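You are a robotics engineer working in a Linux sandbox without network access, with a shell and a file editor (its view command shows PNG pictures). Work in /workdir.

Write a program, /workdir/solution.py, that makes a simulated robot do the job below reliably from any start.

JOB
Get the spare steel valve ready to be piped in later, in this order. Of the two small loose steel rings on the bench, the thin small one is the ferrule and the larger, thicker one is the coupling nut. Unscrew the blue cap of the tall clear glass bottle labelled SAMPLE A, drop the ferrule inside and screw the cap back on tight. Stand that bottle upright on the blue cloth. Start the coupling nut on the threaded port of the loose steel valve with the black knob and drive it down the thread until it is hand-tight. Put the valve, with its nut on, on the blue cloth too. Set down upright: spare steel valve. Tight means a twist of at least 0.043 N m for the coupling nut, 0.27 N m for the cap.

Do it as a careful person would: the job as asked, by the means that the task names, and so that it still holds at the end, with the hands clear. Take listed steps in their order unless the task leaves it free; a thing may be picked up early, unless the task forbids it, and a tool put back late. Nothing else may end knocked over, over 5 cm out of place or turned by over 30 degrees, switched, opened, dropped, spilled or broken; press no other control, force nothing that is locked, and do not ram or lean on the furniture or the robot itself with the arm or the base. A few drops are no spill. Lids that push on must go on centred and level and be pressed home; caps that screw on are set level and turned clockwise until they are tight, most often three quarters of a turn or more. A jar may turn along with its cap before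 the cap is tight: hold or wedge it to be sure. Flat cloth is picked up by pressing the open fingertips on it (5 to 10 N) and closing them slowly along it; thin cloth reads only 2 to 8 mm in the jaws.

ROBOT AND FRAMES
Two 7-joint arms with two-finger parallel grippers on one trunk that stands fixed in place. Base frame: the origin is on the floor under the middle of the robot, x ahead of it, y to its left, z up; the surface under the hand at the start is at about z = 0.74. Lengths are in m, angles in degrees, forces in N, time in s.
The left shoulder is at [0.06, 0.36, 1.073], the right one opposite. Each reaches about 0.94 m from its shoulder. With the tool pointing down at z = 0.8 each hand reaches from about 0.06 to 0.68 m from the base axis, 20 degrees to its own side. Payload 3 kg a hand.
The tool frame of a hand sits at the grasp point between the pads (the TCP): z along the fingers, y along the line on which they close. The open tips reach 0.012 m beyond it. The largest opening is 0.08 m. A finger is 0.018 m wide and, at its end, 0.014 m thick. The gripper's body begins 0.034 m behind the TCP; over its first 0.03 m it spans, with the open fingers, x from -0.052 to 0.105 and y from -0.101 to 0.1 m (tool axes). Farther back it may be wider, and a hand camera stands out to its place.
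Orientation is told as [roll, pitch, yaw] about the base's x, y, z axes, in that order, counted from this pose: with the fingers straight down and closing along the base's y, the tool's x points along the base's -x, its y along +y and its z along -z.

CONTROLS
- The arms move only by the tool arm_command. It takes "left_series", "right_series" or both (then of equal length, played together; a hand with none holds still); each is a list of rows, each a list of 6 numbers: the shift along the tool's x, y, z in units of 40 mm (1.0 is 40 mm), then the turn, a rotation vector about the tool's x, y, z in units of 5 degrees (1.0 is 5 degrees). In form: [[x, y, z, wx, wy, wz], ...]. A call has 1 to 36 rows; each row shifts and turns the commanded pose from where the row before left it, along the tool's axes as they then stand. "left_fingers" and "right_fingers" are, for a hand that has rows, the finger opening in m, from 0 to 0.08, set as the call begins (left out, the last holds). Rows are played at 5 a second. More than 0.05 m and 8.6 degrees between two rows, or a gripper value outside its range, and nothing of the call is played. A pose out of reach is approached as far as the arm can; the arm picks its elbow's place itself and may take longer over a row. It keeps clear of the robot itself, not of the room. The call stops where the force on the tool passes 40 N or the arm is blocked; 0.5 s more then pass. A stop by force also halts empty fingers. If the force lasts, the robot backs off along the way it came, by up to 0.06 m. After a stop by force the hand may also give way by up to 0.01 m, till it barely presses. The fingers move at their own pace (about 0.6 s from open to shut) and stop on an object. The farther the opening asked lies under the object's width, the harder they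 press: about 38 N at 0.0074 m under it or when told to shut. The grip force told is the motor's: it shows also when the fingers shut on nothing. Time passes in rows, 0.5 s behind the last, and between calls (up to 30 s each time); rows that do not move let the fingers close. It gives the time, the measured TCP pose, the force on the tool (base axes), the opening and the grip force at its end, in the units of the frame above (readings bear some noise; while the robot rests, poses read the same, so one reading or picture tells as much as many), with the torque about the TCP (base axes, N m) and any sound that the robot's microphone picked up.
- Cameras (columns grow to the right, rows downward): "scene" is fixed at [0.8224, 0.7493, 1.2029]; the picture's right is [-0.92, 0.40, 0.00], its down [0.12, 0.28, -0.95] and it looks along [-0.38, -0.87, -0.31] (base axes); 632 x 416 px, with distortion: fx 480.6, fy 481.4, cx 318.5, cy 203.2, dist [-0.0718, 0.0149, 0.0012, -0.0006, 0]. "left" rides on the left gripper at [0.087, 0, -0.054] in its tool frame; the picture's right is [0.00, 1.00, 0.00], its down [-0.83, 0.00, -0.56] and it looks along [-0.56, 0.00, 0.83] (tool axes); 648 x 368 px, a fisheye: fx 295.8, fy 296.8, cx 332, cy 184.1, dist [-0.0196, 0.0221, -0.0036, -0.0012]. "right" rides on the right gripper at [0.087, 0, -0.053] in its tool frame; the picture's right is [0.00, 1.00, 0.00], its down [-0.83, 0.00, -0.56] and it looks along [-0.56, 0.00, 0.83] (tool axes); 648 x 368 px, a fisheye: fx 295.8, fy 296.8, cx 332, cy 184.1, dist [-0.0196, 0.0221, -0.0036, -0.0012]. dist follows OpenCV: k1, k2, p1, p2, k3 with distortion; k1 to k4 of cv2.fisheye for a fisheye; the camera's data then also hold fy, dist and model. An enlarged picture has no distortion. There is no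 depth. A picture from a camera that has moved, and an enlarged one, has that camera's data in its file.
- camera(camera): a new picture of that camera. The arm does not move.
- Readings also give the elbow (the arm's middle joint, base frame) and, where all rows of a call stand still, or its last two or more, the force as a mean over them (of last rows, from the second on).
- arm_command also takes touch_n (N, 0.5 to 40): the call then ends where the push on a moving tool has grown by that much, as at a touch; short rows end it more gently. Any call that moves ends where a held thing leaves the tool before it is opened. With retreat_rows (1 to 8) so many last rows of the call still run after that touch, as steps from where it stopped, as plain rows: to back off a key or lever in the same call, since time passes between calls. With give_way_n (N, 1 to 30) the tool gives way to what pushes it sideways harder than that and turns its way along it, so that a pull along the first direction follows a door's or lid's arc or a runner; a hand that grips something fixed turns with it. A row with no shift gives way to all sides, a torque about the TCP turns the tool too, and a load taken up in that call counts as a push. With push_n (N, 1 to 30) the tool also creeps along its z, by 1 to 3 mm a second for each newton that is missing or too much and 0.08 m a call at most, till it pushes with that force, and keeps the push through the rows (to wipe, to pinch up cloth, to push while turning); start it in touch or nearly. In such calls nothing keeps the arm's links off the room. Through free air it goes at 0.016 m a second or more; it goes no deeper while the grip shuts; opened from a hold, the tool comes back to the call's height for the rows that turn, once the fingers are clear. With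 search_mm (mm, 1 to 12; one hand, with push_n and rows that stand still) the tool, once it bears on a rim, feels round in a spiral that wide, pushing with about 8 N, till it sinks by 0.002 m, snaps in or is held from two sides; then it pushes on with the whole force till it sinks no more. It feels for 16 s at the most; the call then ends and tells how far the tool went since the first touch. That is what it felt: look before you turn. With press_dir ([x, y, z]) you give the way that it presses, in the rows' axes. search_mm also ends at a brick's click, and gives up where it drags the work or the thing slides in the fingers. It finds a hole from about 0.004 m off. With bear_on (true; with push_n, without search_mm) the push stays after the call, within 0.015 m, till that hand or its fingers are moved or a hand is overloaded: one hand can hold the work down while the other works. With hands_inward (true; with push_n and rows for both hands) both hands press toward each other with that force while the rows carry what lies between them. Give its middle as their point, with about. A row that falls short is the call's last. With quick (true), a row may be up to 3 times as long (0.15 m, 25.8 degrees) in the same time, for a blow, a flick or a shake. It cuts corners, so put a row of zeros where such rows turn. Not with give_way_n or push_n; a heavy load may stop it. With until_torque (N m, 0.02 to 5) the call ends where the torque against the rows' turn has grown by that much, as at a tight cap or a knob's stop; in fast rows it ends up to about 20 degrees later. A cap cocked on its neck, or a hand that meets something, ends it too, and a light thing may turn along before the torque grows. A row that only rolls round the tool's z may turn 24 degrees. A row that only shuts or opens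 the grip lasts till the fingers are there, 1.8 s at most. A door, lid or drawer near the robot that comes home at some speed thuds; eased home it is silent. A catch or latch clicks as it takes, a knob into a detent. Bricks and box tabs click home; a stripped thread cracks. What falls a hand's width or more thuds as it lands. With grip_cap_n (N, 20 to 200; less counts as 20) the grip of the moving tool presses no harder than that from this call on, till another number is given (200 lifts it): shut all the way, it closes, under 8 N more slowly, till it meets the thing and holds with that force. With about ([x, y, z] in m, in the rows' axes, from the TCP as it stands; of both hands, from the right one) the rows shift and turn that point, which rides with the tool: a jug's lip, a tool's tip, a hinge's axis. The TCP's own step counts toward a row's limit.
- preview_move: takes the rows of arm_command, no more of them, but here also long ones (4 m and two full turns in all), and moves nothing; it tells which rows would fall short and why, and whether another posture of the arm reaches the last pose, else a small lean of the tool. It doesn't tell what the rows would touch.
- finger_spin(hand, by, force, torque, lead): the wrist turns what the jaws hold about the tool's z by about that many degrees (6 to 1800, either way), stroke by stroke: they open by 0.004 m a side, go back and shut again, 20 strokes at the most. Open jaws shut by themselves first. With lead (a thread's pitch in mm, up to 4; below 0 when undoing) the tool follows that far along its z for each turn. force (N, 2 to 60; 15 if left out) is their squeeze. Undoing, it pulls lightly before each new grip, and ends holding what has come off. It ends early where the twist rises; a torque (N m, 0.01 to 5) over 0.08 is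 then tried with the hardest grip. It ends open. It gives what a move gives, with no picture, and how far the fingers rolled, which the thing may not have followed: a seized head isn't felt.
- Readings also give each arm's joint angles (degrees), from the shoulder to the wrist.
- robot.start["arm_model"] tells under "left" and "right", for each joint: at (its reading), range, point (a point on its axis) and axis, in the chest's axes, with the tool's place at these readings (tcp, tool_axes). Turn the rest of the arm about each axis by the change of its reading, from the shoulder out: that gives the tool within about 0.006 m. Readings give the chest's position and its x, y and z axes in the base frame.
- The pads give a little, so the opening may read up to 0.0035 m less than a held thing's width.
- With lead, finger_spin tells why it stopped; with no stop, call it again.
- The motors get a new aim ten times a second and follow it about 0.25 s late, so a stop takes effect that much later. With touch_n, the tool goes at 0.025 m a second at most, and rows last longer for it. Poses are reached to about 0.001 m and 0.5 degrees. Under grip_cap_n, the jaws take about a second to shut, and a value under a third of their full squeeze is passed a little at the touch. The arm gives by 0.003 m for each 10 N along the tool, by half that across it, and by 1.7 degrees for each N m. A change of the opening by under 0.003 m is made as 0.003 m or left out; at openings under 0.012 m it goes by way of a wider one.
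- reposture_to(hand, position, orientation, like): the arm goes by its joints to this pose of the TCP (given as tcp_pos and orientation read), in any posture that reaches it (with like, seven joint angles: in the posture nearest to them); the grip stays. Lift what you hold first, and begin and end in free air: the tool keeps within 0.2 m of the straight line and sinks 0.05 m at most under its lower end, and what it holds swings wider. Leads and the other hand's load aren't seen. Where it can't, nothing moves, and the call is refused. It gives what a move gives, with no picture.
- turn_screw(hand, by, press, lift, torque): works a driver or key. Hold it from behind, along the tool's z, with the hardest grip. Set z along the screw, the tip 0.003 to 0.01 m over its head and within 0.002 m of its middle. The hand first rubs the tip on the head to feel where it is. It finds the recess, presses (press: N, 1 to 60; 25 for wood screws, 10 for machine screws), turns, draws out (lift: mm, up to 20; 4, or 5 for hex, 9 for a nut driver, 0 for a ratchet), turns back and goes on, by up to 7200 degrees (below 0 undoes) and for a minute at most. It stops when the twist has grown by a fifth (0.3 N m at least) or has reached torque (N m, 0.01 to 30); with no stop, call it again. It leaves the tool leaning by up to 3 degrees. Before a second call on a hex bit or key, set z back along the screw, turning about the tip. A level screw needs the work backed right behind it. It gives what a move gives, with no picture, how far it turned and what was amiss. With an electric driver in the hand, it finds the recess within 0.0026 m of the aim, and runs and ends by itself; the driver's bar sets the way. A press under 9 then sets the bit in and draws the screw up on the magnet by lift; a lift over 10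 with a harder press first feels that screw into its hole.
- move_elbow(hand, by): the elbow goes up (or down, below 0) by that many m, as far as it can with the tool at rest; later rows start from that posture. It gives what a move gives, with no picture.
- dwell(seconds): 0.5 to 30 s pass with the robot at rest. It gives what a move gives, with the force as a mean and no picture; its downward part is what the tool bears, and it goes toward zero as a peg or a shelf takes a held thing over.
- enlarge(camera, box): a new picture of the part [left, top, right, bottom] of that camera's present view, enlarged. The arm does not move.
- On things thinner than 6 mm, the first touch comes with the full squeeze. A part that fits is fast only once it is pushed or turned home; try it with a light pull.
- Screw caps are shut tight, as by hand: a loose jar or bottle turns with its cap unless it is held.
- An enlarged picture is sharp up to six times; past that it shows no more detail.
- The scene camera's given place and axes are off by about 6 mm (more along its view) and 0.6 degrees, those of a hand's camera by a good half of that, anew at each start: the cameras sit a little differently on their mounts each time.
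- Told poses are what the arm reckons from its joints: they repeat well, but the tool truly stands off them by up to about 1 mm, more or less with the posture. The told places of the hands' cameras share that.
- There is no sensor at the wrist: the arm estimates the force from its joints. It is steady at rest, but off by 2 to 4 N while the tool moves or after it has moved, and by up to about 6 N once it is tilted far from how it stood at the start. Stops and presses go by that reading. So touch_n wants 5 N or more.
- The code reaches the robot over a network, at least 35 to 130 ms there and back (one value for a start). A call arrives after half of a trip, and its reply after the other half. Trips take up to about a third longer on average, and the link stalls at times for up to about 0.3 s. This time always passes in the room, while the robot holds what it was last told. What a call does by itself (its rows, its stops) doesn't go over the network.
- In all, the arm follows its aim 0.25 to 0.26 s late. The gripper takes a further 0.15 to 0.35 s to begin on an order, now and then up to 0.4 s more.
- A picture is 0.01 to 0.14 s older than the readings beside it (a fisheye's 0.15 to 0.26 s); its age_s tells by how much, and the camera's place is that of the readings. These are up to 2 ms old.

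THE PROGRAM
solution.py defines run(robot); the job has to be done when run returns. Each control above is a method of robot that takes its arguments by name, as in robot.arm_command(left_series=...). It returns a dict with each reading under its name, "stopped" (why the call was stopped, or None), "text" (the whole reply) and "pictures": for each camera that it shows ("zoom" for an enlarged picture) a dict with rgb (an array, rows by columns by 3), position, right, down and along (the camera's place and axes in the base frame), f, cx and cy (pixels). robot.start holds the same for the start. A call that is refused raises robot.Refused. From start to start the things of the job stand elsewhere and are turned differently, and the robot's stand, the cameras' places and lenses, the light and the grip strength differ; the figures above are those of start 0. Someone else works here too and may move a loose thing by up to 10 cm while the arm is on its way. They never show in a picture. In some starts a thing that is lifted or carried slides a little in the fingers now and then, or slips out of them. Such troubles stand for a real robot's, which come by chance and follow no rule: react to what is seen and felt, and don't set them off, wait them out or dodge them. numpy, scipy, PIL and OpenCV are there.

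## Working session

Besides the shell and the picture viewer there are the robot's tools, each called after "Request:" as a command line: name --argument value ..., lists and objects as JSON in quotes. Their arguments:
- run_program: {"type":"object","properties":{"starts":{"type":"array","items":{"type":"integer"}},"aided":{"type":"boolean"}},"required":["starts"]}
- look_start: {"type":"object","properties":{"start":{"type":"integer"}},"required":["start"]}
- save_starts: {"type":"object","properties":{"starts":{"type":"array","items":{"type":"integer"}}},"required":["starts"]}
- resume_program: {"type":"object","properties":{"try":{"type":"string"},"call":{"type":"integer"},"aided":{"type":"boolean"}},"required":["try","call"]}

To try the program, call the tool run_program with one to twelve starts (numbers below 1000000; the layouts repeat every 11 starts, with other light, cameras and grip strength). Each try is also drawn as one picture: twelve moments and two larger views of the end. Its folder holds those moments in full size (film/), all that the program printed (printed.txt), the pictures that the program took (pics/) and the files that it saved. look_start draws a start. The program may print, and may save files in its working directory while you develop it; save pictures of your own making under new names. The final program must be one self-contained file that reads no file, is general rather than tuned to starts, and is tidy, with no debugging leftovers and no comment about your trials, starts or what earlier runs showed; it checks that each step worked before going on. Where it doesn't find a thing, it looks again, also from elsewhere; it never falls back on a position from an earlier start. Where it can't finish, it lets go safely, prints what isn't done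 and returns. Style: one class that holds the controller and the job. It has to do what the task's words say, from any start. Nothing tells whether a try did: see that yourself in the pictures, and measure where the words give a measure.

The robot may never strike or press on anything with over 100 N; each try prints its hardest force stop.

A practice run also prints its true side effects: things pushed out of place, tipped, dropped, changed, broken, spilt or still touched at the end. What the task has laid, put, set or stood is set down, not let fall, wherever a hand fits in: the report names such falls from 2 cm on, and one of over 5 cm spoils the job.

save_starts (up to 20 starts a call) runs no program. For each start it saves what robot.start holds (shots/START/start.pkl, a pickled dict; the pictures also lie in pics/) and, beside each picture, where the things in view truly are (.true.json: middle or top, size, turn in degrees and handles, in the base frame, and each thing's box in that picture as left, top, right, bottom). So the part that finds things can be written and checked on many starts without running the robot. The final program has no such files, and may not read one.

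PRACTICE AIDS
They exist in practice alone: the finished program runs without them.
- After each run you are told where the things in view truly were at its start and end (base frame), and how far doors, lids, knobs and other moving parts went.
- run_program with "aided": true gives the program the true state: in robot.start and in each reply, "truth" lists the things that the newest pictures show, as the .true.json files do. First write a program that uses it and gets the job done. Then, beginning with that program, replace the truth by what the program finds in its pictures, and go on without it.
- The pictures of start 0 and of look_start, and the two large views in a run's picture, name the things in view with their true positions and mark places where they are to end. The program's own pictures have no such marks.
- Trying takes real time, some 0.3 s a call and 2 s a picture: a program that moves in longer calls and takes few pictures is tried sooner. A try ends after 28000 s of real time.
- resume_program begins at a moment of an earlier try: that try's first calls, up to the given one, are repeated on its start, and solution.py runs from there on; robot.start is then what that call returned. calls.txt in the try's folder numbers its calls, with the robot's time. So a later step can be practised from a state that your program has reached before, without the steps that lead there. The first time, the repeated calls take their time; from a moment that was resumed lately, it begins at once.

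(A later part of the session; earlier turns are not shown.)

```bash
cd /workdir && sed -n 420,800p main.py
```

```text
                weight /= weight.sum()
                sectors.append(sum(cv2.filter2D(field, -1, (weight * wave(2 * angle)).astype(np.float32))
                                   for field, wave in zip(fields[height], (np.cos, np.sin))))
            scores.append(np.mean(sectors, 0) - 0.7 * np.std(sectors, 0))
        return (np.mean(scores, 0) + np.min(scores, 0)) / 2

    def candidates(self, part, views, middle, reach):
        """The likeliest spots of a part in a square about middle, best first."""
        spots = self.patch(middle, reach, 0.001 if part.edges[-1][0] < 0.02 else 0.0015)
        best = np.zeros((2 if len(views) < 6 else 3, *spots.shape[:2]), np.float32)
        for view in views:
            best = np.sort([*best, self.edge_score(view, part.edges, spots, 0.7)], 0)[1:]
        score = best.mean(0)
        score[self.apart(spots, SHOULDERS["right"]) > 0.93] = 0
        for other in self.parts:
            if other is not part and other.spot is not None:
                score[self.apart(spots, other.spot) < min(other.radius, 0.03)] = 0
        found = []
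        for _ in range(3):
            peak = np.unravel_index(score.argmax(), score.shape)
            if score[peak] > 0.3 * part.match:
                found.append(spots[peak].copy())
            score[self.apart(spots, spots[peak]) < 0.025] = 0
        return found

    def sighting(self, part, guess):
        """The exact spot of a part near a guess, as seen from where the hand is; None if it is not there."""
        view = self.close_view(guess + part.edges[0][1] * UP, 0.06)
        spots = self.patch(guess, 0.05, 0.0005)
        score = self.edge_score(view, part.edges[:2], spots, 1.0) * (self.apart(spots, guess) < 0.025)
        peak = np.unravel_index(score.argmax(), score.shape)
        spot = spots[peak]
        expected = part.sure and self.apart(spot, part.spot) < 0.008
        if score[peak] < part.match * (0.65 if expected else 1.0):
            return None
        if part is self.ferrule:
            as_nut = self.edge_score(view, self.nut.edges, spots, 1.0)[self.apart(spots, spot) < 0.01].max()
            if as_nut > score[peak]:
                return None
        weight = np.maximum(score - 0.7 * score[peak], 0) * (self.apart(spots, spot) < 0.002)
        return np.tensordot(weight, spots, 2) / weight.sum()

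    def views_from(self, poses):
        views = []
        for position, axes in poses:
            self.straighten()
            way = self.way_to(position, axes)
            if self.reaches(*way) and not self.move(*way, opening=WIDE_OPEN):
                views.append(self.wide_view())
        if not views:
            raise RuntimeError("no place to look from is in reach")
        return views

    def survey_views(self):
        return self.views_from([(np.array(pose[:3]), self.orient(*pose[3:])) for pose in SURVEY])

    def views_about(self, spot, turns=(20, 100, 180)):
        """Pictures straight down on a spot, with the hand on different sides."""
        return self.views_from([(self.aloft(spot), self.orient(self.bearing(spot) + turn, 30)) for turn in turns])

    def guesses(self, part):
        """Spots at which to try for a part: where it was, then from new looks near there, then all over."""
        last = part.spot
        if last is not None:
            yield last
            yield from self.candidates(part, self.views_about(last), last, 0.2)
        yield from self.candidates(part, self.survey_views(), *WHOLE_BENCH)

    def valve_stance(self):
        """Which way the valve's knob points, and whether the valve stands upright.

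        Both are told by the knob's green collar, which comes nearer to the port where the valve leans on its knob.
        """
        self.hover_over(self.valve)
        spot = self.valve.spot
        self.go(*self.way_to(self.aloft(spot), self.orient(self.bearing(spot) + 45, 30)))
        spots = self.patch(spot, 0.06, 0.001)
        red, green, blue = self.plan_view(self.close_view(spot + 0.03 * UP, 0.09), spots, 0.035).astype(float).T
        greenness = ((green - red) / (green + red + 20) * (green > 0.85 * blue)).T
        greenness = cv2.GaussianBlur(greenness, (0, 0), 3) * (self.apart(spots, spot) < 0.055)
        offset = spots[np.unravel_index(greenness.argmax(), greenness.shape)] - spot
        return np.degrees(np.arctan2(offset[1], offset[0])), np.linalg.norm(offset) > 0.034

    # ------------------------------------------------------------------ the bench map

    def top_view(self, views):
        """The bench's colours from above, and which cells were seen."""
        stack = np.array([self.plan_view(view, MAP_SPOTS, 0.0) for view in views], float)
        seen = np.array([self.plan_view(view, MAP_SPOTS, 0.0, self.unblocked) > 0 for view in views])
        top = np.ma.median(np.ma.array(stack, mask=np.repeat(~seen[..., None], 3, -1)), 0)
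        return top.filled(0.0), seen.any(0)

    def map_cloth(self, views):
        """Maps how far each cell lies inside the blue cloth (below 0: outside it)."""
        top, seen = self.top_view(views)
        blueness = (top[..., 2] + 10) / (top[..., 0] + 10)
        blue = (blueness > 1.22 * np.median(blueness[seen])) & (top[..., 1] > np.median(top[seen, 1]))
        labels, _ = ndimage.label(ndimage.binary_opening(blue, iterations=3))
        sizes = np.bincount(labels.ravel(), minlength=2)[1:]
        if sizes.max() * CELL ** 2 < 0.015:
            raise RuntimeError("the blue cloth is not to be seen")
        outline = cv2.minAreaRect(cv2.findNonZero((labels == sizes.argmax() + 1).astype(np.uint8)))
        cloth = cv2.fillConvexPoly(np.zeros(labels.shape, np.uint8), np.int32(cv2.boxPoints(outline).round()), 1)
        self.cloth = CELL * (ndimage.distance_transform_edt(cloth) - ndimage.distance_transform_edt(1 - cloth))

    def cloth_middle(self):
        return MAP_SPOTS[self.cloth > 0].mean(0)

    def map_bare(self, views):
        """Maps how far each cell lies from anything that is not bare bench."""
        top, seen = self.top_view(views)
        brightness = top.max(2)
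        bare = seen & (brightness < 1.3 * np.median(brightness[seen]) + 45) & (self.cloth < 0)
        self.bare = CELL * ndimage.distance_transform_edt(ndimage.binary_closing(bare, iterations=1))

    def map_relief(self, views):
        """Maps the height of what stands on the bench: the level at which the pictures agree best."""
        shades = [np.dstack([cv2.GaussianBlur(np.log(cv2.cvtColor(view.rgb, cv2.COLOR_RGB2GRAY) + np.float32(15)),
                                              (0, 0), 1.0), self.unblocked.astype(np.float32)]) for view in views]
        heights = LAYER * np.arange(27)
        costs, exposure = [], None
        for height in heights:
            plans = np.array([self.plan_view(view, MAP_SPOTS, height, shade) for view, shade in zip(views, shades)])
            shade, seen = plans[..., 0], ndimage.minimum_filter(plans[..., 1] > 0.99, (1, 3, 3))
            if exposure is None:
                mean = (shade * seen).sum(0) / np.maximum(seen.sum(0), 1)
                exposure = np.float32([np.median((one - mean)[mask]) for one, mask in zip(shade, seen)])
            shade = shade - exposure[:, None, None]
            slope = np.array(np.gradient(shade, axis=(1, 2)))
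            slope /= np.sqrt((slope ** 2).sum(0) + 0.03 ** 2)
            total, count = np.full(shade.shape[1:], -0.5, np.float32), 2
            for i, j in itertools.combinations(range(len(views)), 2):
                both = seen[i] & seen[j]
                agreement = (slope[:, i] * slope[:, j] - 0.3 * (slope[:, i] - slope[:, j]) ** 2).sum(0)
                total += both * (agreement + 0.25 - np.minimum(abs(shade[i] - shade[j]), 0.6) / 1.2)
                count = count + both
            costs.append(0.6 * min(height, 0.05) - cv2.GaussianBlur(total / count, (0, 0), 1.5))
        smoothed = 0
        for axis, direction in itertools.product((1, 2), (1, -1)):
            run = np.moveaxis(np.array(costs), axis, 0)[::direction]
            for line in range(1, len(run)):
                before = run[line - 1] - run[line - 1].min(0)
                run[line] += np.minimum(np.minimum(before, ndimage.minimum_filter1d(before, 3, 0) + 0.45), 3.0)
            smoothed = smoothed + np.moveaxis(run[::direction], 0, axis)
        relief = ndimage.grey_opening(heights[smoothed.argmin(0)], (5, 5))
        for part in (self.bottle, self.valve):
            if part.spot is not None:
                relief[self.apart(MAP_SPOTS, part.spot) < 0.06] = 0
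        relief[MAP_X < self.front_edge + 0.03] = 0
        labels, _ = ndimage.label(relief > 0.02)
        solid = np.bincount(labels.ravel(), np.where(self.bare > 0, 0.2, 1.0).ravel()) * CELL ** 2 > 0.0015
        self.relief = relief * (solid[labels] & (labels > 0))

    @staticmethod
    def cells(points):
        return (np.clip(np.rint((points[..., 0] - MAP_X[0]) / CELL).astype(int), 0, len(MAP_X) - 1),
                np.clip(np.rint((points[..., 1] - MAP_Y[0]) / CELL).astype(int), 0, len(MAP_Y) - 1))

    def map_room(self, *ignored):
        """Maps, layer by layer, the distance to the relief, the other parts and the steadying hand."""
        tops = self.relief.copy()
        for part in self.parts:
            if part.spot is not None and not any(part is other for other in ignored):
                covered = self.apart(MAP_SPOTS, part.spot) < part.radius
                tops[covered] = np.maximum(tops[covered], part.height)
        if self.steadied:
            points = self.hand_shape(*self.pose("left"), self.state["left_grip_width"], "left")
            np.maximum.at(tops, self.cells(points), points[:, 2] - BENCH)
        self.room = np.array([CELL * cv2.distanceTransform(
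            ((tops == 0) | (BENCH + tops + 0.008 < level)).astype(np.uint8), cv2.DIST_L2, 5) for level in LAYERS])

    def crowding(self, points, wanted=0.04):
        """A cost from 0, where the points have the wanted room about them, to 1, where they touch something."""
        layers = np.clip(((points[..., 2] - BENCH) / LAYER).astype(int), 0, len(LAYERS) - 1)
        room = self.room[(layers, *self.cells(points))].min(-1)
        return np.maximum(1 - room / wanted, 0) ** 2

    # ------------------------------------------------------------------ picking up and setting down

    def plan_grasp(self, part, spot, turn):
        """The roomiest grasp in reach, with a yaw near turn off the arm's bearing; leaned only if it must be.

        For a part beyond the arm's reach it is the nearest pose, which tells by how much it falls short.
        """
        self.map_room(part)
        bearing = self.bearing(spot)
        upright = [(angle, 0, 0.0) for angle in range(-105, 196, 15)]
        leaned = [(angle, lean, 0.0) for angle in (-30, -15, 0, 15, 30, 150, 165, 180, 195)
                  for lean in (8, 14, 20, 26, 33, 40, 47)]
        outstretched = [(angle, 47, short) for angle in (165, 180) for short in np.arange(0.002, 0.04, 0.002)]
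        options = []
        for angle, lean, short in upright + leaned + outstretched:
            axes = self.orient(bearing + angle, lean)
            position = spot + part.grip * UP - short * self.toward(bearing)
            hover = position - HOVER * axes[:, 2]
            if self.stretch(position, axes) > 0.719:
                continue
            crowding = max(self.crowding(self.hand_shape(place, axes, self.opening_for(part)))
                           for place in (position, hover, (hover + self.aloft(hover)) / 2))
            cost = (2 * crowding + self.strain(position, axes) + abs(angle - turn) / 1500
                    + (0.15 + lean / 200 if lean else 0) + (1 + 30 * short if short else 0))
            if crowding < 0.9:
                options.append((cost, SimpleNamespace(position=position, axes=axes, lean=lean, short=short)))
        for _, grasp in sorted(options, key=lambda option: option[0])[:10]:
            if self.reaches(*self.way_to(grasp.position - HOVER * grasp.axes[:, 2], grasp.axes),
                            (grasp.position + 0.002 * UP, grasp.axes)):
                return grasp
        return None

    def hover_over(self, part, turn=90):
        """Finds a part and leaves the open hand over it; gives the grasp."""
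        for guess, other_side in zip(self.guesses(part), itertools.cycle((0, -70, 70))):
            self.straighten()
            for _ in range(3):
                grasp = self.plan_grasp(part, guess, turn + other_side)
                if grasp is None:
                    break
                self.go(*self.way_to(grasp.position - HOVER * grasp.axes[:, 2], grasp.axes), opening=WIDE_OPEN)
                spot = self.sighting(part, guess)
                if spot is None:
                    break
                part.spot, part.sure = spot, True
                if self.apart(spot, guess) < (0.0015 if grasp.lean > 40 else 0.006):
                    grasp.position += spot - guess
                    return grasp
                guess = spot
        raise RuntimeError(f"the {part.name} is not to be found within reach")

    def pick(self, part, turn=90):
        """Takes a part. On the valve the jaws close along the line of the knob, so that they hold it plumb."""
        if part is self.valve:
            along_knob = self.valve_stance()[0] - 90 - self.bearing(part.spot)
            turn = self.wrapped(2 * along_knob, 2 * np.clip(turn, 0, 90)) / 2
        self.take(part, self.hover_over(part, turn))

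    def take(self, part, grasp):
        if grasp.short > PAD_REACH:
            raise RuntimeError(f"the {part.name} is out of reach")
        position, axes, part.sure = grasp.position, grasp.axes, False
        self.go((position - 0.03 * axes[:, 2], axes), (position + 0.006 * UP, axes), step=0.01, touch_n=8,
                opening=self.opening_for(part))
        if part.grip < 0.016:
            bench = self.touch_down((position - 0.009 * UP, axes))
            if bench is None or bench > position[2] + 0.004:
                raise RuntimeError(f"the fingers did not come down beside the {part.name}")
            position[2] = bench + 0.0015
        self.go((position, axes), step=0.004, within=0.001)
        self.grip(0.0)
        if not self.holds(part):
            raise RuntimeError(f"the jaws missed the {part.name}")
        grasp.position = self.pose()[0]
        self.held, self.grasp = part, grasp

    def route(self, goal, yaw, bend):
        """Poses that take the held part on a curve to a goal, as low as is clear, and what they cost."""
        part, grasp = self.held, self.grasp
        start, first_yaw = self.pose()[0], self.yaw()
        middle = (start + goal) / 2 + bend * np.cross(UP, goal - start)
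        length = self.apart(start, middle) + self.apart(middle, goal)
        count = int(max(length / 0.015, abs(yaw - first_yaw) / 5)) + 3
        lifts = np.arange(self.least_lift(part), 0.22, LAYER)
        places, axes, heights, cost = [], [], [], length
        for share in np.linspace(0, 1, count):
            place = (1 - share) ** 2 * start + 2 * share * (1 - share) * middle + share ** 2 * goal
            place[2] = BENCH + part.grip
            axes.append(self.orient(first_yaw + share * (yaw - first_yaw), grasp.lean))
            points = np.vstack([self.hand_shape(place, axes[-1], part.width),
                                self.part_shape(part, place - part.grip * UP)])
            costs = self.crowding(points + lifts[:, None, None] * UP, 0.025) + 3 * lifts
            overhang = max(self.front_edge + 0.05 - place[0], 0)
            cost += (4 * costs.min() + self.strain(place, axes[-1]) + 50 * overhang) / count
            places.append(place)
            heights.append(place[2] + lifts[costs.argmin()])
        heights[0], heights[-1] = max(heights[0], start[2]), max(heights[-1], goal[2])
        for index, place in enumerate(places):
            place[2] = np.max(heights - 0.02 * abs(np.arange(count) - index))
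        return cost, list(zip(places, axes))

    def carry(self, goal, yaw):
        """Takes the held part to a TCP position."""
        part = self.held
        self.map_room(part)
        yaw = self.wrapped(yaw, self.bearing(goal) + 45)
        _, poses = min((self.route(goal, yaw, bend) for bend in (0, -0.4, 0.4, -0.8, 0.8, -1.3, 1.3)),
                       key=lambda route: route[0])
        self.go(poses[0], step=0.005)
        self.go(*poses[1:], (goal, poses[-1][1]), step=0.01 if part.height > 0.05 else 0.02)
        if not self.holds(part):
            raise RuntimeError(f"the {part.name} slipped out of the fingers")

    def too_near(self, part, points):
        """A map of how unfit each cell is for a part that has to stay clear of these points."""
        free = np.ones(self.bare.shape, bool)
        free[self.cells(points)] = False
        return 10 * np.maximum(part.radius + 0.07 - CELL * ndimage.distance_transform_edt(free), 0)

    def plan_place(self, unwanted, turns=range(-90, 181, 30)):
        """A spot and a yaw at which to set the held part down, given a map of how unwanted each cell is."""
        part = self.held
        self.map_room(part)
        if self.steadied:
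            unwanted = unwanted + self.too_near(part, self.side_hold.area)
        spots, costs = MAP_SPOTS[::3, ::3].reshape(-1, 3), unwanted[::3, ::3].ravel()
        options = []
        for index in np.argsort(costs)[:400]:
            spot = spots[index]
            position = spot + part.grip * UP
            cost = costs[index] + 2 * self.crowding(self.part_shape(part, spot), 0.03)
            for turn in turns:
                yaw = self.bearing(spot) + turn
                axes = self.orient(yaw, self.grasp.lean)
                crowding = self.crowding(self.hand_shape(position, axes, self.opening_for(part)))
                options.append((cost + 2 * crowding + self.strain(position, axes) + abs(yaw - self.yaw()) / 3000,
                                index, yaw))
        _, index, yaw = min(options)
        return spots[index], yaw

    def put_down(self, spot, yaw):
        """Carries the held part to a spot, lowers it until it stands, lets go and backs off."""
        part, axes = self.held, self.orient(yaw, self.grasp.lean)
        position = spot + part.grip * UP
        self.carry(position + self.least_lift(part) * UP, yaw)
        for _ in range(2):
            height = self.touch_down((position - 0.01 * UP, axes))
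            if height is None:
                raise RuntimeError(f"the {part.name} found nothing to stand on")
            if height < position[2] + 0.007:
                break
        self.let_go()

    def let_go(self):
        part, self.held = self.held, None
        position, axes = self.pose()
        part.spot, part.sure = np.array([*position[:2], BENCH]), True
        if part.grip < 0.016:
            self.move((position + 0.001 * UP, axes))
        self.grip(self.opening_for(part))
        self.go((position + 0.005 * UP, axes), (position - HOVER * axes[:, 2], axes), step=0.015)

    def draw_sheet(self, part, distance):
        """Slides the sheet on which a part lies a little toward the robot, under the fingertips."""
        self.map_room()
        bearing = self.bearing(part.spot)
        pull = -distance * self.toward(bearing)
        options = []
        for back, turn in itertools.product(np.arange(0.11, 0.2, 0.02), range(-90, 181, 30)):
            line = part.spot - np.linspace(0.02, back + 0.03, 20)[:, None] * self.toward(bearing)
            position, axes = part.spot - back * self.toward(bearing) + 0.014 * UP, self.orient(bearing + turn)
            if self.bare[self.cells(line)].max() == 0:
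                crowding = max(self.crowding(self.hand_shape(position + shift, axes, 0.04)) for shift in (0, pull))
                options.append((crowding + self.strain(position, axes) + back / 10, back, turn))
        if not options or min(options)[0] > 0.4 or self.sheet_drawn + distance > 0.045:
            raise RuntimeError(f"the {part.name} is out of reach")
        _, back, turn = min(options)
        spot, axes = part.spot - back * self.toward(bearing), self.orient(bearing + turn)
        self.go(*self.way_to(spot + HOVER * UP, axes), opening=0.04)
        self.go((spot + 0.021 * UP, axes), step=0.01, touch_n=8)
        self.touch_down((spot + 0.005 * UP, axes))
        self.play("right", [[0.0] * 6] * 3, push_n=6)
        self.move((self.pose()[0] + pull, axes), step=0.003, push_n=6)
        self.sheet_drawn += distance
        part.spot = part.spot + pull
        self.go((self.pose()[0] + HOVER * UP, axes), step=0.01)

    def bring_near(self, part):
        """Moves a ring that lies far out to where the fingers can take it straight down; gives that grasp."""
        for _ in range(4):
            grasp = self.hover_over(part)
            if not grasp.lean:
                return grasp
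            if grasp.short > PAD_REACH:
                self.draw_sheet(part, min(grasp.short + 0.015, 0.04))
            else:
                self.take(part, grasp)
                beyond = np.maximum(self.apart(MAP_SPOTS, SHOULDERS["right"]) - 0.75, 0)
                self.put_down(*self.plan_place(self.apart(MAP_SPOTS, part.spot) + 10 * beyond,
                                               turns=(150, 165, 180)))
        raise RuntimeError(f"the {part.name} cannot be taken from above")

    def off_the_bare_bench(self, part):
        """A map of how unfit each cell is for standing a part on the bench."""
```

```bash
cd /workdir && sed -n 800,1180p main.py
```

```text
        """A map of how unfit each cell is for standing a part on the bench."""
        depth = MAP_SPOTS[..., 0] - self.front_edge
        near_edge, far_back = np.maximum(0.095 - depth, 0), np.maximum(depth - 0.205, 0)
        return (5 * np.maximum(part.radius + 0.01 - self.bare, 0) + far_back
                + 20 * (near_edge + np.maximum(self.cloth + 0.055, 0)))

    def set_aside(self, part, points):
        """Moves a part to bare bench that is clear of these points."""
        self.pick(part)
        self.put_down(*self.plan_place(self.off_the_bare_bench(part) + self.too_near(part, points)
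                                       + self.apart(MAP_SPOTS, part.spot)))

    def take_ring(self, ring):
        """Takes the cap, the ferrule or the nut from above. If the steadied part is in the way, it makes room."""
        try:
            grasp = self.bring_near(ring)
        except RuntimeError:
            if ring.spot is not None and not self.held and self.apart(ring.spot, self.steadied.spot) < 0.25:
                self.make_room(ring)
            raise
        self.take(ring, grasp)

    def make_room(self, ring):
        """Lets go of the steadied part, stands it aside if need be, and takes a ring away from the workplace."""
        part, area = self.steadied, self.side_hold.area
        self.rest("right")
        self.withdraw_left()
        self.empty_floor = None
        if self.apart(ring.spot, part.spot) < part.radius + 0.08:
            self.set_aside(part, ring.spot + 0.05 * np.array([self.toward(angle) for angle in range(0, 360, 30)]))
        self.set_aside(ring, area)

    # ------------------------------------------------------------------ steadying with the left hand

    def side_hold_at(self, part, spot, heading):
        """The left hand's poses for holding a part from the side, and points on the area that this takes up."""
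        height, lean, back, opening = (0.057, 88, 0.07, WIDE_OPEN) if part is self.bottle else (0.076, 94, 0.05, 0.05)
        ahead, axes = self.toward(heading), self.orient(heading + 180, lean)
        entry = (spot - (back + 0.03) * ahead + 0.26 * UP, self.orient(heading + 180, 80))
        stand_off, hold = ((spot - short * ahead + height * UP, axes) for short in (back, 0.0045))
        area = np.vstack([self.part_shape(part, spot),
                          *(self.hand_shape(*pose, opening, "left") for pose in (stand_off, hold))])
        return SimpleNamespace(spot=spot, heading=heading, opening=opening, entry=entry, stand_off=stand_off,
                               hold=hold, area=area)

    def plan_workplace(self, part, *ignored):
        """The side hold on bare bench at which both hands have the most room, and how crowded that is."""
        self.map_room(part, *ignored)
        from_cloth = self.apart(MAP_SPOTS, self.cloth_middle())
        unwanted = self.off_the_bare_bench(part) + 0.3 * self.apart(MAP_SPOTS, part.spot) + 0.6 * from_cloth
        unwanted += 3 * np.maximum(from_cloth - 0.3, 0) * (part is self.bottle)
        spots, costs = MAP_SPOTS[::5, ::5].reshape(-1, 3), unwanted[::5, ::5].ravel()
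        rings = [ring.spot for ring in (self.cap, self.ferrule, self.nut) if ring.spot is not None]
        options = []
        for index, swing in itertools.product(np.argsort(costs)[:350], (14, 24, 34)):
            spot = spots[index]
            side = self.side_hold_at(part, spot, self.bearing(spot, "left") - swing)
            position, axes = spot + part.grip * UP, self.orient(side.heading + 180)
            if not 0.4 < self.stretch(*side.hold, "left") < 0.69 or self.strain(position, axes) > 0:
                continue
            crowding = self.crowding(np.vstack([side.area, self.hand_shape(position, axes, WIDE_OPEN)]), 0.05)
            covering = sum(max(0.075 - self.apart(side.area, ring).min(), 0) for ring in rings)
            options.append((costs[index] + 2 * crowding + 10 * covering + abs(swing - 24) / 500, crowding, side))
        self.rest("right")
        for _, crowding, side in sorted(options, key=lambda option: option[0])[:30]:
            if self.reaches(side.entry, side.stand_off, side.hold, hand="left"):
                return side, crowding
        raise RuntimeError(f"there is no room to work on the {part.name}")

    def watch(self, part, heading):
        """Looks at a part that should not have moved far, from the side opposite the left hand."""
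        self.straighten()
        axes = self.orient(heading + 180)
        position = part.spot + (part.grip + HOVER) * UP
        if self.apart(self.pose()[0], position) > 0.02:
            self.go(*self.way_to(position, axes), opening=WIDE_OPEN)
        else:
            self.go((position, axes), opening=WIDE_OPEN)
        spot = self.sighting(part, part.spot)
        if spot is None:
            raise RuntimeError(f"the {part.name} is not where it should be")
        part.spot, part.sure = spot, True

    def steady(self, part, heading):
        """Takes hold of a standing part with the left hand."""
        self.watch(part, heading)
        self.side_hold = side = self.side_hold_at(part, part.spot, heading)
        self.go(side.entry, hand="left", opening=side.opening)
        self.go(side.stand_off, hand="left", step=0.015, touch_n=10)
        self.watch(part, heading)
        self.side_hold = side = self.side_hold_at(part, part.spot, heading)
        self.go(side.stand_off, side.hold, hand="left", step=0.005, touch_n=8)
        width = self.grip(0.0, "left")
        if abs(width - (0.069 if part is self.bottle else 0.023)) > 0.005:
            raise RuntimeError(f"the left hand missed the {part.name}")
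        self.watch(part, heading)
        self.steadied = part

    def withdraw_left(self):
        """Lets go with the left hand and takes it to rest."""
        side, self.side_hold, self.steadied = self.side_hold, None, None
        if side is not None:
            self.grip(side.opening, "left")
            self.move(side.stand_off, hand="left", step=0.008)
            self.move(side.entry, hand="left", step=0.025)
        self.rest("left")

    # ------------------------------------------------------------------ threads

    def regrip(self, part, position, yaw):
        self.grip(part.width + 0.013)
        self.go((position, self.orient(yaw)), within=0.001)
        self.grip(0.0)
        if not self.holds(part):
            raise RuntimeError(f"the jaws lost the {part.name}")

    def seat(self, part, rim):
        """Sets the held cap or nut over a thread whose top is at rim, and feels it down; gives the TCP's place."""
        yaw, depth = self.side_hold.heading + 180, part.sink
        on_rim = rim + (self.grasp.position[2] - BENCH) * UP
        self.carry(on_rim + 0.02 * UP, yaw)
        self.go((on_rim + 0.006 * UP, self.orient(yaw)), step=0.005, touch_n=8)
        self.touch_down((on_rim - (depth + 0.004) * UP, self.orient(yaw)))
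        if self.pose()[0][2] > on_rim[2] - 0.65 * depth:
            self.play("right", [[0.0] * 6] * 3, push_n=8, search_mm=4)
        if self.pose()[0][2] > on_rim[2] - 0.65 * depth:
            raise RuntimeError(f"the {part.name} did not go over the thread")
        return on_rim - depth * UP

    def screw_down(self, part, position):
        """Turns a seated cap or nut clockwise until it resists the torque; gives how far it went.

        The torque is read coarsely, so a stop counts the less, the more of the thread is still to go.
        """
        turned, stops = 0.0, 0
        while turned < part.run + 540:
            self.regrip(part, position - part.pitch * min(turned, 450) / 360 * UP,
                        self.side_hold.heading + 180 + part.sweep / 2)
            stopped, angle = self.twist(30 if stops else part.sweep, pace=2 if stops else 5, push_n=5,
                                        until_torque=part.torque)
            turned += angle
            stops = stops + 1 if stopped else 0
            if stops >= (5 if turned < part.run else 2 if turned < part.run + 60 else 1):
                return turned
        raise RuntimeError(f"the {part.name} does not get tight")

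    def unscrew(self, part, position, strokes):
        """Turns a cap or nut anticlockwise, from that many strokes on pulling lightly, until it comes off."""
        middle, rise = self.side_hold.heading + 180, part.pitch * part.sweep / 360
        for stroke in range(1, 13):
            self.regrip(part, position, middle - part.sweep / 2)
            self.twist(-part.sweep, rise=rise)
            position = position + rise * (stroke <= strokes) * UP
            if stroke >= strokes:
                axes = self.orient(middle + part.sweep / 2)
                if not self.move((position + 0.03 * UP, axes), step=0.002, touch_n=7) and self.holds(part):
                    self.held = part
                    return
                self.grip(part.width + 0.013)
                self.move((position, axes), step=0.003, touch_n=8)
        raise RuntimeError(f"the {part.name} does not come off")

    def fasten(self, part, height):
        """Screws the cap or the nut onto a thread of that height; one that binds on it is taken off again."""
        self.take_ring(part)
        position = self.seat(part, self.steadied.spot + height * UP)
        self.held = part.spot = None
        try:
            if self.screw_down(part, position) < 0.7 * part.run:
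                raise RuntimeError(f"the {part.name} jammed on the thread")
        except RuntimeError:
            self.unscrew(part, position, 1)
            raise
        self.grip(self.opening_for(part))

    # ------------------------------------------------------------------ the job

    def survey(self):
        self.withdraw_left()
        views = self.survey_views()
        self.calibrate(views)
        for part in (self.bottle, self.valve, self.nut, self.ferrule):
            part.spot = next(iter(self.candidates(part, views, *WHOLE_BENCH)), None)
        self.map_cloth(views)
        self.front_edge = MAP_SPOTS[self.cloth > 0, 0].min()
        self.map_bare(views)
        self.map_relief(views)

    def shift(self, part, spot, rotation=0.0):
        """Moves a standing part to a spot and, if the grasp is an upright one, turns it."""
        self.pick(part, 45 - rotation / 2)
        swing = self.bearing(spot) - self.bearing(part.spot)
        if self.grasp.lean:
            rotation = swing
        self.put_down(spot, np.clip(self.yaw() + rotation, self.bearing(spot) - 100, self.bearing(spot) + 195))

    def fetch_ferrule(self):
        self.bring_near(self.ferrule)

    def fetch_nut(self):
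        self.bring_near(self.nut)

    def hold_bottle(self):
        """Stands the bottle at a workplace, from which the valve may have to go first, and steadies it."""
        if self.steadied:
            return
        self.hover_over(self.bottle)
        side, crowding = self.plan_workplace(self.bottle)
        if crowding > 0.15 and self.valve.spot is not None:
            side, _ = self.plan_workplace(self.bottle, self.valve)
            self.set_aside(self.valve, side.area)
        self.shift(self.bottle, side.spot)
        self.steady(self.bottle, side.heading)

    def open_bottle(self):
        cap, middle = self.cap, self.side_hold.heading + 180
        self.watch(self.bottle, self.side_hold.heading)
        position = self.bottle.spot + self.bottle.grip * UP
        self.go((position, self.orient(middle - 55)), step=0.01, touch_n=8, opening=self.opening_for(cap))
        self.unscrew(cap, position, 4)
        self.bottle.edges, self.bottle.width, cap.spot = MOUTH_EDGES, 2 * MOUTH_EDGES[1][0], self.bottle.spot
        self.grasp = SimpleNamespace(position=self.bottle.spot + cap.grip * UP, lean=0)

    def park_cap(self):
        if self.held:
            unwanted = self.off_the_bare_bench(self.cap) + self.apart(MAP_SPOTS, self.bottle.spot)
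            self.put_down(*self.plan_place(unwanted))

    def bottle_floor(self):
        """The inside of the open bottle's floor, seen straight down through its mouth."""
        spot = self.bottle.spot
        for turn in (90, 45, 135, 180):
            axes = self.orient(self.side_hold.heading + turn, 20)
            way = self.way_to(spot + 0.29 * UP - axes @ (self.lens.mount + self.mount_error[:3]), axes)
            if self.reaches(*way):
                break
        self.go(*way, within=0.001)
        spots = self.patch(spot, 0.034, 0.0005)
        floor = self.plan_view(self.close_view(spot + 0.01 * UP, 0.06), spots, 0.01)
        return cv2.GaussianBlur(floor.min(2).astype(float), (0, 0), 2) * (self.apart(spots, spot) < 0.033)

    def ferrule_inside(self):
        """Whether something bright has come to lie in the bottle since the first look into it."""
        floor = self.bottle_floor()
        if self.empty_floor is None:
            self.empty_floor = ndimage.maximum_filter(floor, 11)
        return (floor > 1.25 * self.empty_floor + 10).sum() > 400

    def drop_ferrule(self):
        self.hold_bottle()
        self.watch(self.bottle, self.side_hold.heading)
        if not self.ferrule_inside():
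            self.take_ring(self.ferrule)
            yaw = self.side_hold.heading + 180
            over_mouth = self.bottle.spot + (0.139 + self.grasp.position[2] - BENCH) * UP
            self.carry(over_mouth + 0.02 * UP, yaw)
            self.go((over_mouth, self.orient(yaw)), step=0.004, within=0.0008, touch_n=8)
            self.grip(self.opening_for(self.ferrule))
            self.held, self.ferrule.spot = None, self.bottle.spot
            if not self.ferrule_inside():
                raise RuntimeError("the ferrule is not to be seen in the bottle")
        self.ferrule.spot = None

    def close_bottle(self):
        self.hold_bottle()
        if self.bottle.edges is MOUTH_EDGES:
            self.fasten(self.cap, MOUTH_EDGES[0][1])
            self.bottle.edges, self.bottle.width = CAPPED_EDGES, self.cap.width
        self.watch(self.bottle, self.side_hold.heading)

    def on_cloth(self, part):
        self.hover_over(part)
        self.map_cloth(self.views_about(self.cloth_middle(), turns=(20, 100)))
        return self.cloth[self.cells(part.spot)] > 0.045

    def stand_on_cloth(self, part, offset):
        self.withdraw_left()
        self.pick(part)
        unwanted = (2 * self.apart(MAP_SPOTS, self.cloth_middle() + offset)
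                    + 20 * np.maximum(0.06 - self.cloth, 0))
        self.put_down(*self.plan_place(unwanted))
        if not self.on_cloth(part):
            raise RuntimeError(f"the {part.name} is not well on the cloth")

    def stand_bottle(self):
        self.stand_on_cloth(self.bottle, np.array([0.05, 0.05, 0.0]))

    def hold_valve(self):
        """Stands the valve at a workplace with its knob and clamp out of the left hand's way, and steadies it."""
        if self.steadied:
            return
        self.hover_over(self.valve)
        side, _ = self.plan_workplace(self.valve)
        for _ in range(4):
            knob, upright = self.valve_stance()
            rotation = self.wrapped(side.heading + 65 - knob)
            if upright and abs(rotation) < 30 and self.apart(self.valve.spot, side.spot) < 0.012:
                self.steady(self.valve, side.heading)
                return
            self.shift(self.valve, side.spot, rotation)
        raise RuntimeError("the valve cannot be brought round")

    def fit_nut(self):
        self.hold_valve()
        if self.valve.edges is PORT_EDGES:
            self.fasten(self.nut, PORT_EDGES[0][1])
            self.valve.edges, self.valve.width = FITTED_EDGES, self.nut.width
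            self.valve.height = self.valve.grip = FITTED_EDGES[0][1]
        self.watch(self.valve, self.side_hold.heading)

    def stand_valve(self):
        self.stand_on_cloth(self.valve, np.array([-0.04, -0.04, 0.0]))
        if not self.valve_stance()[1]:
            raise RuntimeError("the valve does not stand upright")

    def finish(self):
        if not self.on_cloth(self.bottle):
            self.stand_bottle()

    def recover(self):
        """Brings the hands into a state from which the step can begin anew."""
        self.call("dwell", seconds=1.0)
        position, axes = self.pose()
        if self.held and not self.holds(self.held):
            self.held.spot, self.held = np.array([*position[:2], BENCH]), None
        if self.held:
            self.move((position + 0.012 * UP, axes), step=0.004)
            unwanted = np.minimum(self.off_the_bare_bench(self.held), 0.3) + 2 * self.apart(MAP_SPOTS, position)
            self.put_down(*self.plan_place(unwanted))
        position, axes = self.pose()
        self.grip(min(WIDE_OPEN, max(self.state["right_grip_width"] + 0.015, 0.05)))
        if position[2] < TRAVEL_HEIGHT - 0.05:
            self.move((position - 0.05 * axes[:, 2], axes), step=0.015)
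        if self.side_hold and not self.steadied:
            self.withdraw_left()

    def attempt(self, step, tries=5):
        for tried in range(1, tries + 1):
            try:
                if tried > 1:
                    self.recover()
                return step()
            except self.troubles:
                if tried == tries:
                    raise

    def stand_down(self):
        """Leaves both hands empty and clear of the bench."""
        for step in (self.recover, self.recover, lambda: self.rest("right"), self.withdraw_left):
            with contextlib.suppress(*self.troubles):
                step()

    def run(self):
        steps = [(self.survey, "look over the bench"),
                 (self.fetch_ferrule, "get the ferrule within reach"),
                 (self.hold_bottle, "take hold of the bottle"),
                 (self.open_bottle, "unscrew the cap"),
                 (self.park_cap, "lay the cap aside"),
                 (self.drop_ferrule, "drop the ferrule into the bottle"),
                 (self.close_bottle, "screw the cap on tight"),
                 (self.stand_bottle, "stand the bottle on the cloth"),
                 (self.fetch_nut, "get the nut within reach"),
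                 (self.hold_valve, "take hold of the valve"),
                 (self.fit_nut, "screw the nut onto the valve"),
                 (self.stand_valve, "stand the valve on the cloth"),
                 (self.finish, "check that the bottle is still on the cloth")]
        for index, (step, _) in enumerate(steps):
            try:
                self.attempt(step)
            except self.troubles as trouble:
                print(f"Stopped: {trouble}. Not done: " + "; ".join(words for _, words in steps[index:]) + ".")
                break
        else:
            print("Done.")
        self.stand_down()


def run(robot):
    ValveJob(robot).run()
```

```bash
cd /workdir && cat dev.py | head -170; cat x2.py; cat lg.sh b.sh ed.py
```

```text
# ======================= development only =======================
import pickle, time, traceback, sys


class Dev(ValveJob):
    def __init__(s, robot):
        s.f = open('log.txt', 'w'); s.n = 0; s.T = {}; s.store = []; s.t0 = time.time(); s.npic = 0
        super().__init__(robot)

    def log(s, *a):
        print(f"[{s.state['time_s']:.0f} #{s.n}]", *a, file=s.f, flush=True)

    def call(s, control, **k):
        o = super().call(control, **k); s.n += 1
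        if control in ('camera', 'enlarge'):
            s.npic += 1
            for t in o.get('truth') or []: s.T[t['name']] = t
        if control == 'reposture_to': s.log('REPOSTURE', k['hand'], s.state[k['hand'] + '_joint angles'])
        if control == 'arm_command':
            h = 'right' if 'right_series' in k else 'left'; L = s.state
            opt = {a.replace(h + '_', ''): (round(b, 3) if isinstance(b, float) else b) for a, b in k.items() if 'series' not in a}
            ex = [l for l in o['text'].split('\n') if not l.startswith(('left_', 'right_', 'chest', 'time_s', 'stopped')) and 'joints allow' not in l and l.strip()]
            s.log('  ', h[0].upper(), len(k[h + '_series']), opt or '', L[h + '_tcp_pos'], L[h + '_orientation'], 'F', L[h + '_wrist_force'], 'Tz', L[h + '_torque'][2], 'w', L[h + '_grip_width'], 'q', np.round(L[h + '_joint angles']).astype(int).tolist(), 'e%.2f' % s.elbow_drift(), 'STOP ' + o['stopped'][:110] if o['stopped'] else '', ' | '.join(ex)[:200])
        return o

    def reaches(s, *p, hand='right'):
        r = super().reaches(*p, hand=hand); s.n += 1
        if not r: s.log('NOT REACHED', hand, np.round(p[-1][0], 3), s.robot.preview_move(**{hand + '_series': s.rows(hand, p, .1, 25)[:36]})['text'][-150:]); s.n += 1
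        return r

    def edge_score(s, view, edges, spots, blur):
        r = super().edge_score(view, edges, spots, blur)
        if blur == 1.0: s.scores.append(round(float(r.max()), 2))
        return r

    def close_view(s, point, reach):
        v = super().close_view(point, reach); s.store.append((s.tag, np.array(point), v)); return v

    tag = ''
    scores = []
    NAMES = dict(bottle='lab bottle', cap='cap', ferrule='steel ferrule', nut='coupling nut', valve='spare angle valve')

    def sighting(s, part, guess):
        s.scores = []; s.tag = part.name + str(len(part.edges))
        r = super().sighting(part, guess); t = s.T.get(s.NAMES[part.name])
        s.log('SIGHT', part.name, 'pic', s.npic, s.scores, None if r is None else np.round(r[:2], 4), 'moved', None if r is None else np.round((r - guess)[:2] * 1e3, 1), 'true', t and (t['centre'], t.get('tilt')))
        s.tag = ''
        return r

    def candidates(s, part, *a):
        t = time.time(); r = super().candidates(part, *a); s.log('CAND', part.name, np.round(r, 3).tolist(), round(time.time() - t, 1)); return r

    def valve_stance(s):
        r = super().valve_stance(); s.store[-1] = ('knob', *s.store[-1][1:]); k, v = s.T.get('spare valve knob'), s.T.get('spare angle valve')
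        s.log('KNOB pic', s.npic, round(r[0]), r[1], v and v.get('tilt'), k and v and round(np.degrees(np.arctan2(k['centre'][1] - v['centre'][1], k['centre'][0] - v['centre'][0])))); return r

    def plan_grasp(s, part, spot, turn):
        g = super().plan_grasp(part, spot, turn)
        s.log('GRASP', part.name, g and (np.round(g.position, 3), 'turn', round(s.swing_and_yaw(g.position, g.axes)[1] - s.bearing(spot)), 'lean', g.lean, 'short', round(g.short, 4), 'crowd', round(float(s.crowding(s.hand_shape(g.position, g.axes, s.opening_for(part)))), 2))); return g

    def plan_workplace(s, part, *a):
        side, c = super().plan_workplace(part, *a)
        s.log('WORK', part.name, np.round(side.spot[:2], 3), 'L0', np.round((side.spot - s.cloth_middle())[:2] + [.417, .148], 3), 'heading', round(side.heading), 'crowd', round(float(c), 2)); return side, c

    def plan_place(s, *a, **k):
        t = time.time(); r = super().plan_place(*a, **k); s.log('PLACE', s.held.name, np.round(r[0][:2], 3), round(r[1]), round(time.time() - t, 1)); return r

    def in_hand(s, when):
        p, R = s.pose(); part = s.held; s.tag = 'hand_' + part.name; s.T.pop(s.NAMES[part.name], None); s.close_view(p, .04); s.tag = ''; t = s.T.get(s.NAMES[part.name])
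        s.log('INHAND', when, part.name, 'pic', s.npic, t and (np.round((np.array(t['centre']) - p) @ R * 1e3, 1), 'tilt', t.get('tilt')), s.state['right_grip_width'])

    def take(s, *a):
        super().take(*a); s.in_hand('pick')

    def carry(s, *a):
        super().carry(*a); s.in_hand('carry')

    def rest(s, hand):
        if sys._getframe(1).f_code.co_name == 'straighten': s.log('STRAIGHT', round(s.elbow_drift(), 3), s.state['right_joint angles'])
        super().rest(hand)

    floor = None

    def bottle_floor(s):
        s.tag = 'floor'; r = super().bottle_floor()
        if s.empty_floor is not None: s.log('FLOOR', (r > 1.25 * s.empty_floor + 10).sum())
        return r

    def screw_down(s, part, *a):
        r = super().screw_down(part, *a); s.log('TURNED', part.name, round(r)); return r

    def calibrate(s, views):
        s.views = views; super().calibrate(views); s.log('CAL', len(views), np.round(s.mount_error[:3] * 1e3, 1), np.degrees(s.mount_error[3:]).round(2))

    def attempt(s, step, *a, **k):
        def wrapped():
            s.log('STEP', step.__name__, round(time.time() - s.t0))
            try:
                return step()
            except Exception as e:
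                s.log('TROUBLE', step.__name__, repr(e)[:200]); print('trouble', s.n, step.__name__, str(e)[:110]); raise
        r = super().attempt(wrapped, *a, **k)
        s.dump(step.__name__)
        return r

    def dump(s, name):
        keep = {k: v for k, v in s.__dict__.items() if k not in ('robot', 'troubles', 'f', 'state', 'store', 'room', 'views')}
        pickle.dump(keep, open(f'after_{name}.pkl', 'wb')); s.log('DUMP', name)
        if name == 'survey': pickle.dump(s.views, open('views.pkl', 'wb'))


def run(robot):
    d = Dev(robot)
    try:
        d.run()
    except Exception:
        d.log(traceback.format_exc()); print(traceback.format_exc()[-600:])
    pickle.dump(d.store, open('store.pkl', 'wb')); d.log('END', round(time.time() - d.t0))


def resumed(robot, run_name, after):
    d = Dev.__new__(Dev)
    d.__dict__.update(pickle.load(open(f'/workdir/runs/{run_name}/after_{after}.pkl', 'rb')))
    d.robot = robot; d.troubles = (RuntimeError, robot.Refused); d.state = dict(robot.start); d.f = open('log.txt', 'w'); d.store = []; d.t0 = time.time(); d.npic = 0; d.room = None
    return d


LAY = {0: (.59,-.22,.47,-.36), 1: (.49,-.22,.39,-.5), 2: (.51,-.23,.31,-.2), 3: (.54,-.29,.3,-.27), 4: (.5,-.07,.34,-.4), 5: (.48,-.09,.38,-.41),
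       6: (.59,-.38,.44,-.27), 7: (.54,-.22,.39,-.48), 8: (.56,-.25,.43,-.32), 9: (.54,-.24,.35,-.42), 10: (.59,-.28,.38,-.39)}
# (step, part, distance from the steadied part or share of the way)
FAULTS = {0: [('park_cap', 'cap', .07)], 1: [('drop_ferrule', 'ferrule', .06), ('hold_valve', 'valve', .5)], 2: [('fit_nut', 'nut', .1), ('hold_valve', 'valve', .3)], 3: [('close_bottle', 'cap', .06)],
          4: [('hold_valve', 'valve', .5), ('fit_nut', 'nut', .09)], 5: [('stand_valve', 'valve', .4), ('park_cap', 'cap', .1)], 6: [('drop_ferrule', 'ferrule', .07), ('stand_valve', 'valve', .3)], 7: [('fit_nut', 'nut', .03)],
          8: [('hold_bottle', 'bottle', .5), ('stand_valve', 'valve', .8)], 9: [('close_bottle', 'cap', .04)], 10: [('fit_nut', 'nut', .11), ('stand_valve', 'valve', .85)]}


class Faulty(Dev):
    faults = None

    def attempt(s, step, *a, **k):
        s.stepname = step.__name__
        if s.faults is None and s.stepname != 'survey':
            v = np.r_[s.bottle.spot[:2], s.valve.spot[:2]]
            s.lay = min(LAY, key=lambda k: np.linalg.norm(v - LAY[k])); s.faults = list(FAULTS[s.lay]); s.log('LAYOUT', s.lay, s.faults)
        return super().attempt(step, *a, **k)

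    def go(s, *poses, **k):
        for f in s.faults or []:
            if sys._getframe(1).f_code.co_name == 'carry' and k.get('step') > 0.006 and s.held and f[0] == s.stepname and f[1] == s.held.name:
                s.faults.remove(f)
                if f[1] in ('valve', 'bottle'): i = int(f[2] * len(poses))
                else: i = int(np.argmin([abs(s.apart(p, s.steadied.spot) - f[2]) for p, _ in poses]))
                i = max(i, 1)
                if f[1] in ('valve', 'bottle'):
                    super().go(*poses[:max(i - 2, 1)], **k); s.move(*poses[max(i - 2, 1):i + 2], step=k['step'], opening=s.held.width + .012)
                else:
                    super().go(*poses[:i + 1], **k); s.grip(s.held.width + .012)
                s.log('FAULT', f, np.round(s.pose()[0], 3))
                s.call('dwell', seconds=1.0); s.T = {}; s.tag = 'fault'; s.close_view(s.pose()[0] * [1, 1, 0] + [0, 0, .78], .1); s.tag = ''
                t = s.T.get(s.NAMES[f[1]]); s.log('FELL', t and (t['centre'], t.get('tilt')))
                raise RuntimeError('injected slip')
        return super().go(*poses, **k)


def run(robot):
    d = Faulty(robot)
    try:
        d.run()
    except Exception:
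        d.log(traceback.format_exc()); print(traceback.format_exc()[-600:])
    pickle.dump(d.store, open('store.pkl', 'wb')); d.log('END', round(time.time() - d.t0))
#!/bin/bash
# lg.sh RUN from to : motion log between call numbers
awk -v a=$2 -v b=$3 '{n=$2; gsub(/[#\]]/,"",n); if(n+0>=a && n+0<=b) print}' /workdir/runs/$1*/log.txt | sed -e 's/stopped in row/r/; s/(right hand)//; s/the force on the tool changed by as much as was asked.*/touch/; s/the commanded pose is now.*//; s/, /,/g; s/ q \[[^]]*\]//' | cut -c1-${4:-170}
#!/bin/bash
cd /workdir; cat main.py dev.py $1 > solution.py; python -c "import ast;ast.parse(open('solution.py').read())"
def edit(pairs, fn='/workdir/main.py'):
    s=open(fn).read()
    for a,b in pairs:
        assert s.count(a)==1,(s.count(a),a)
        s=s.replace(a,b)
    open(fn,'w').write(s)
```

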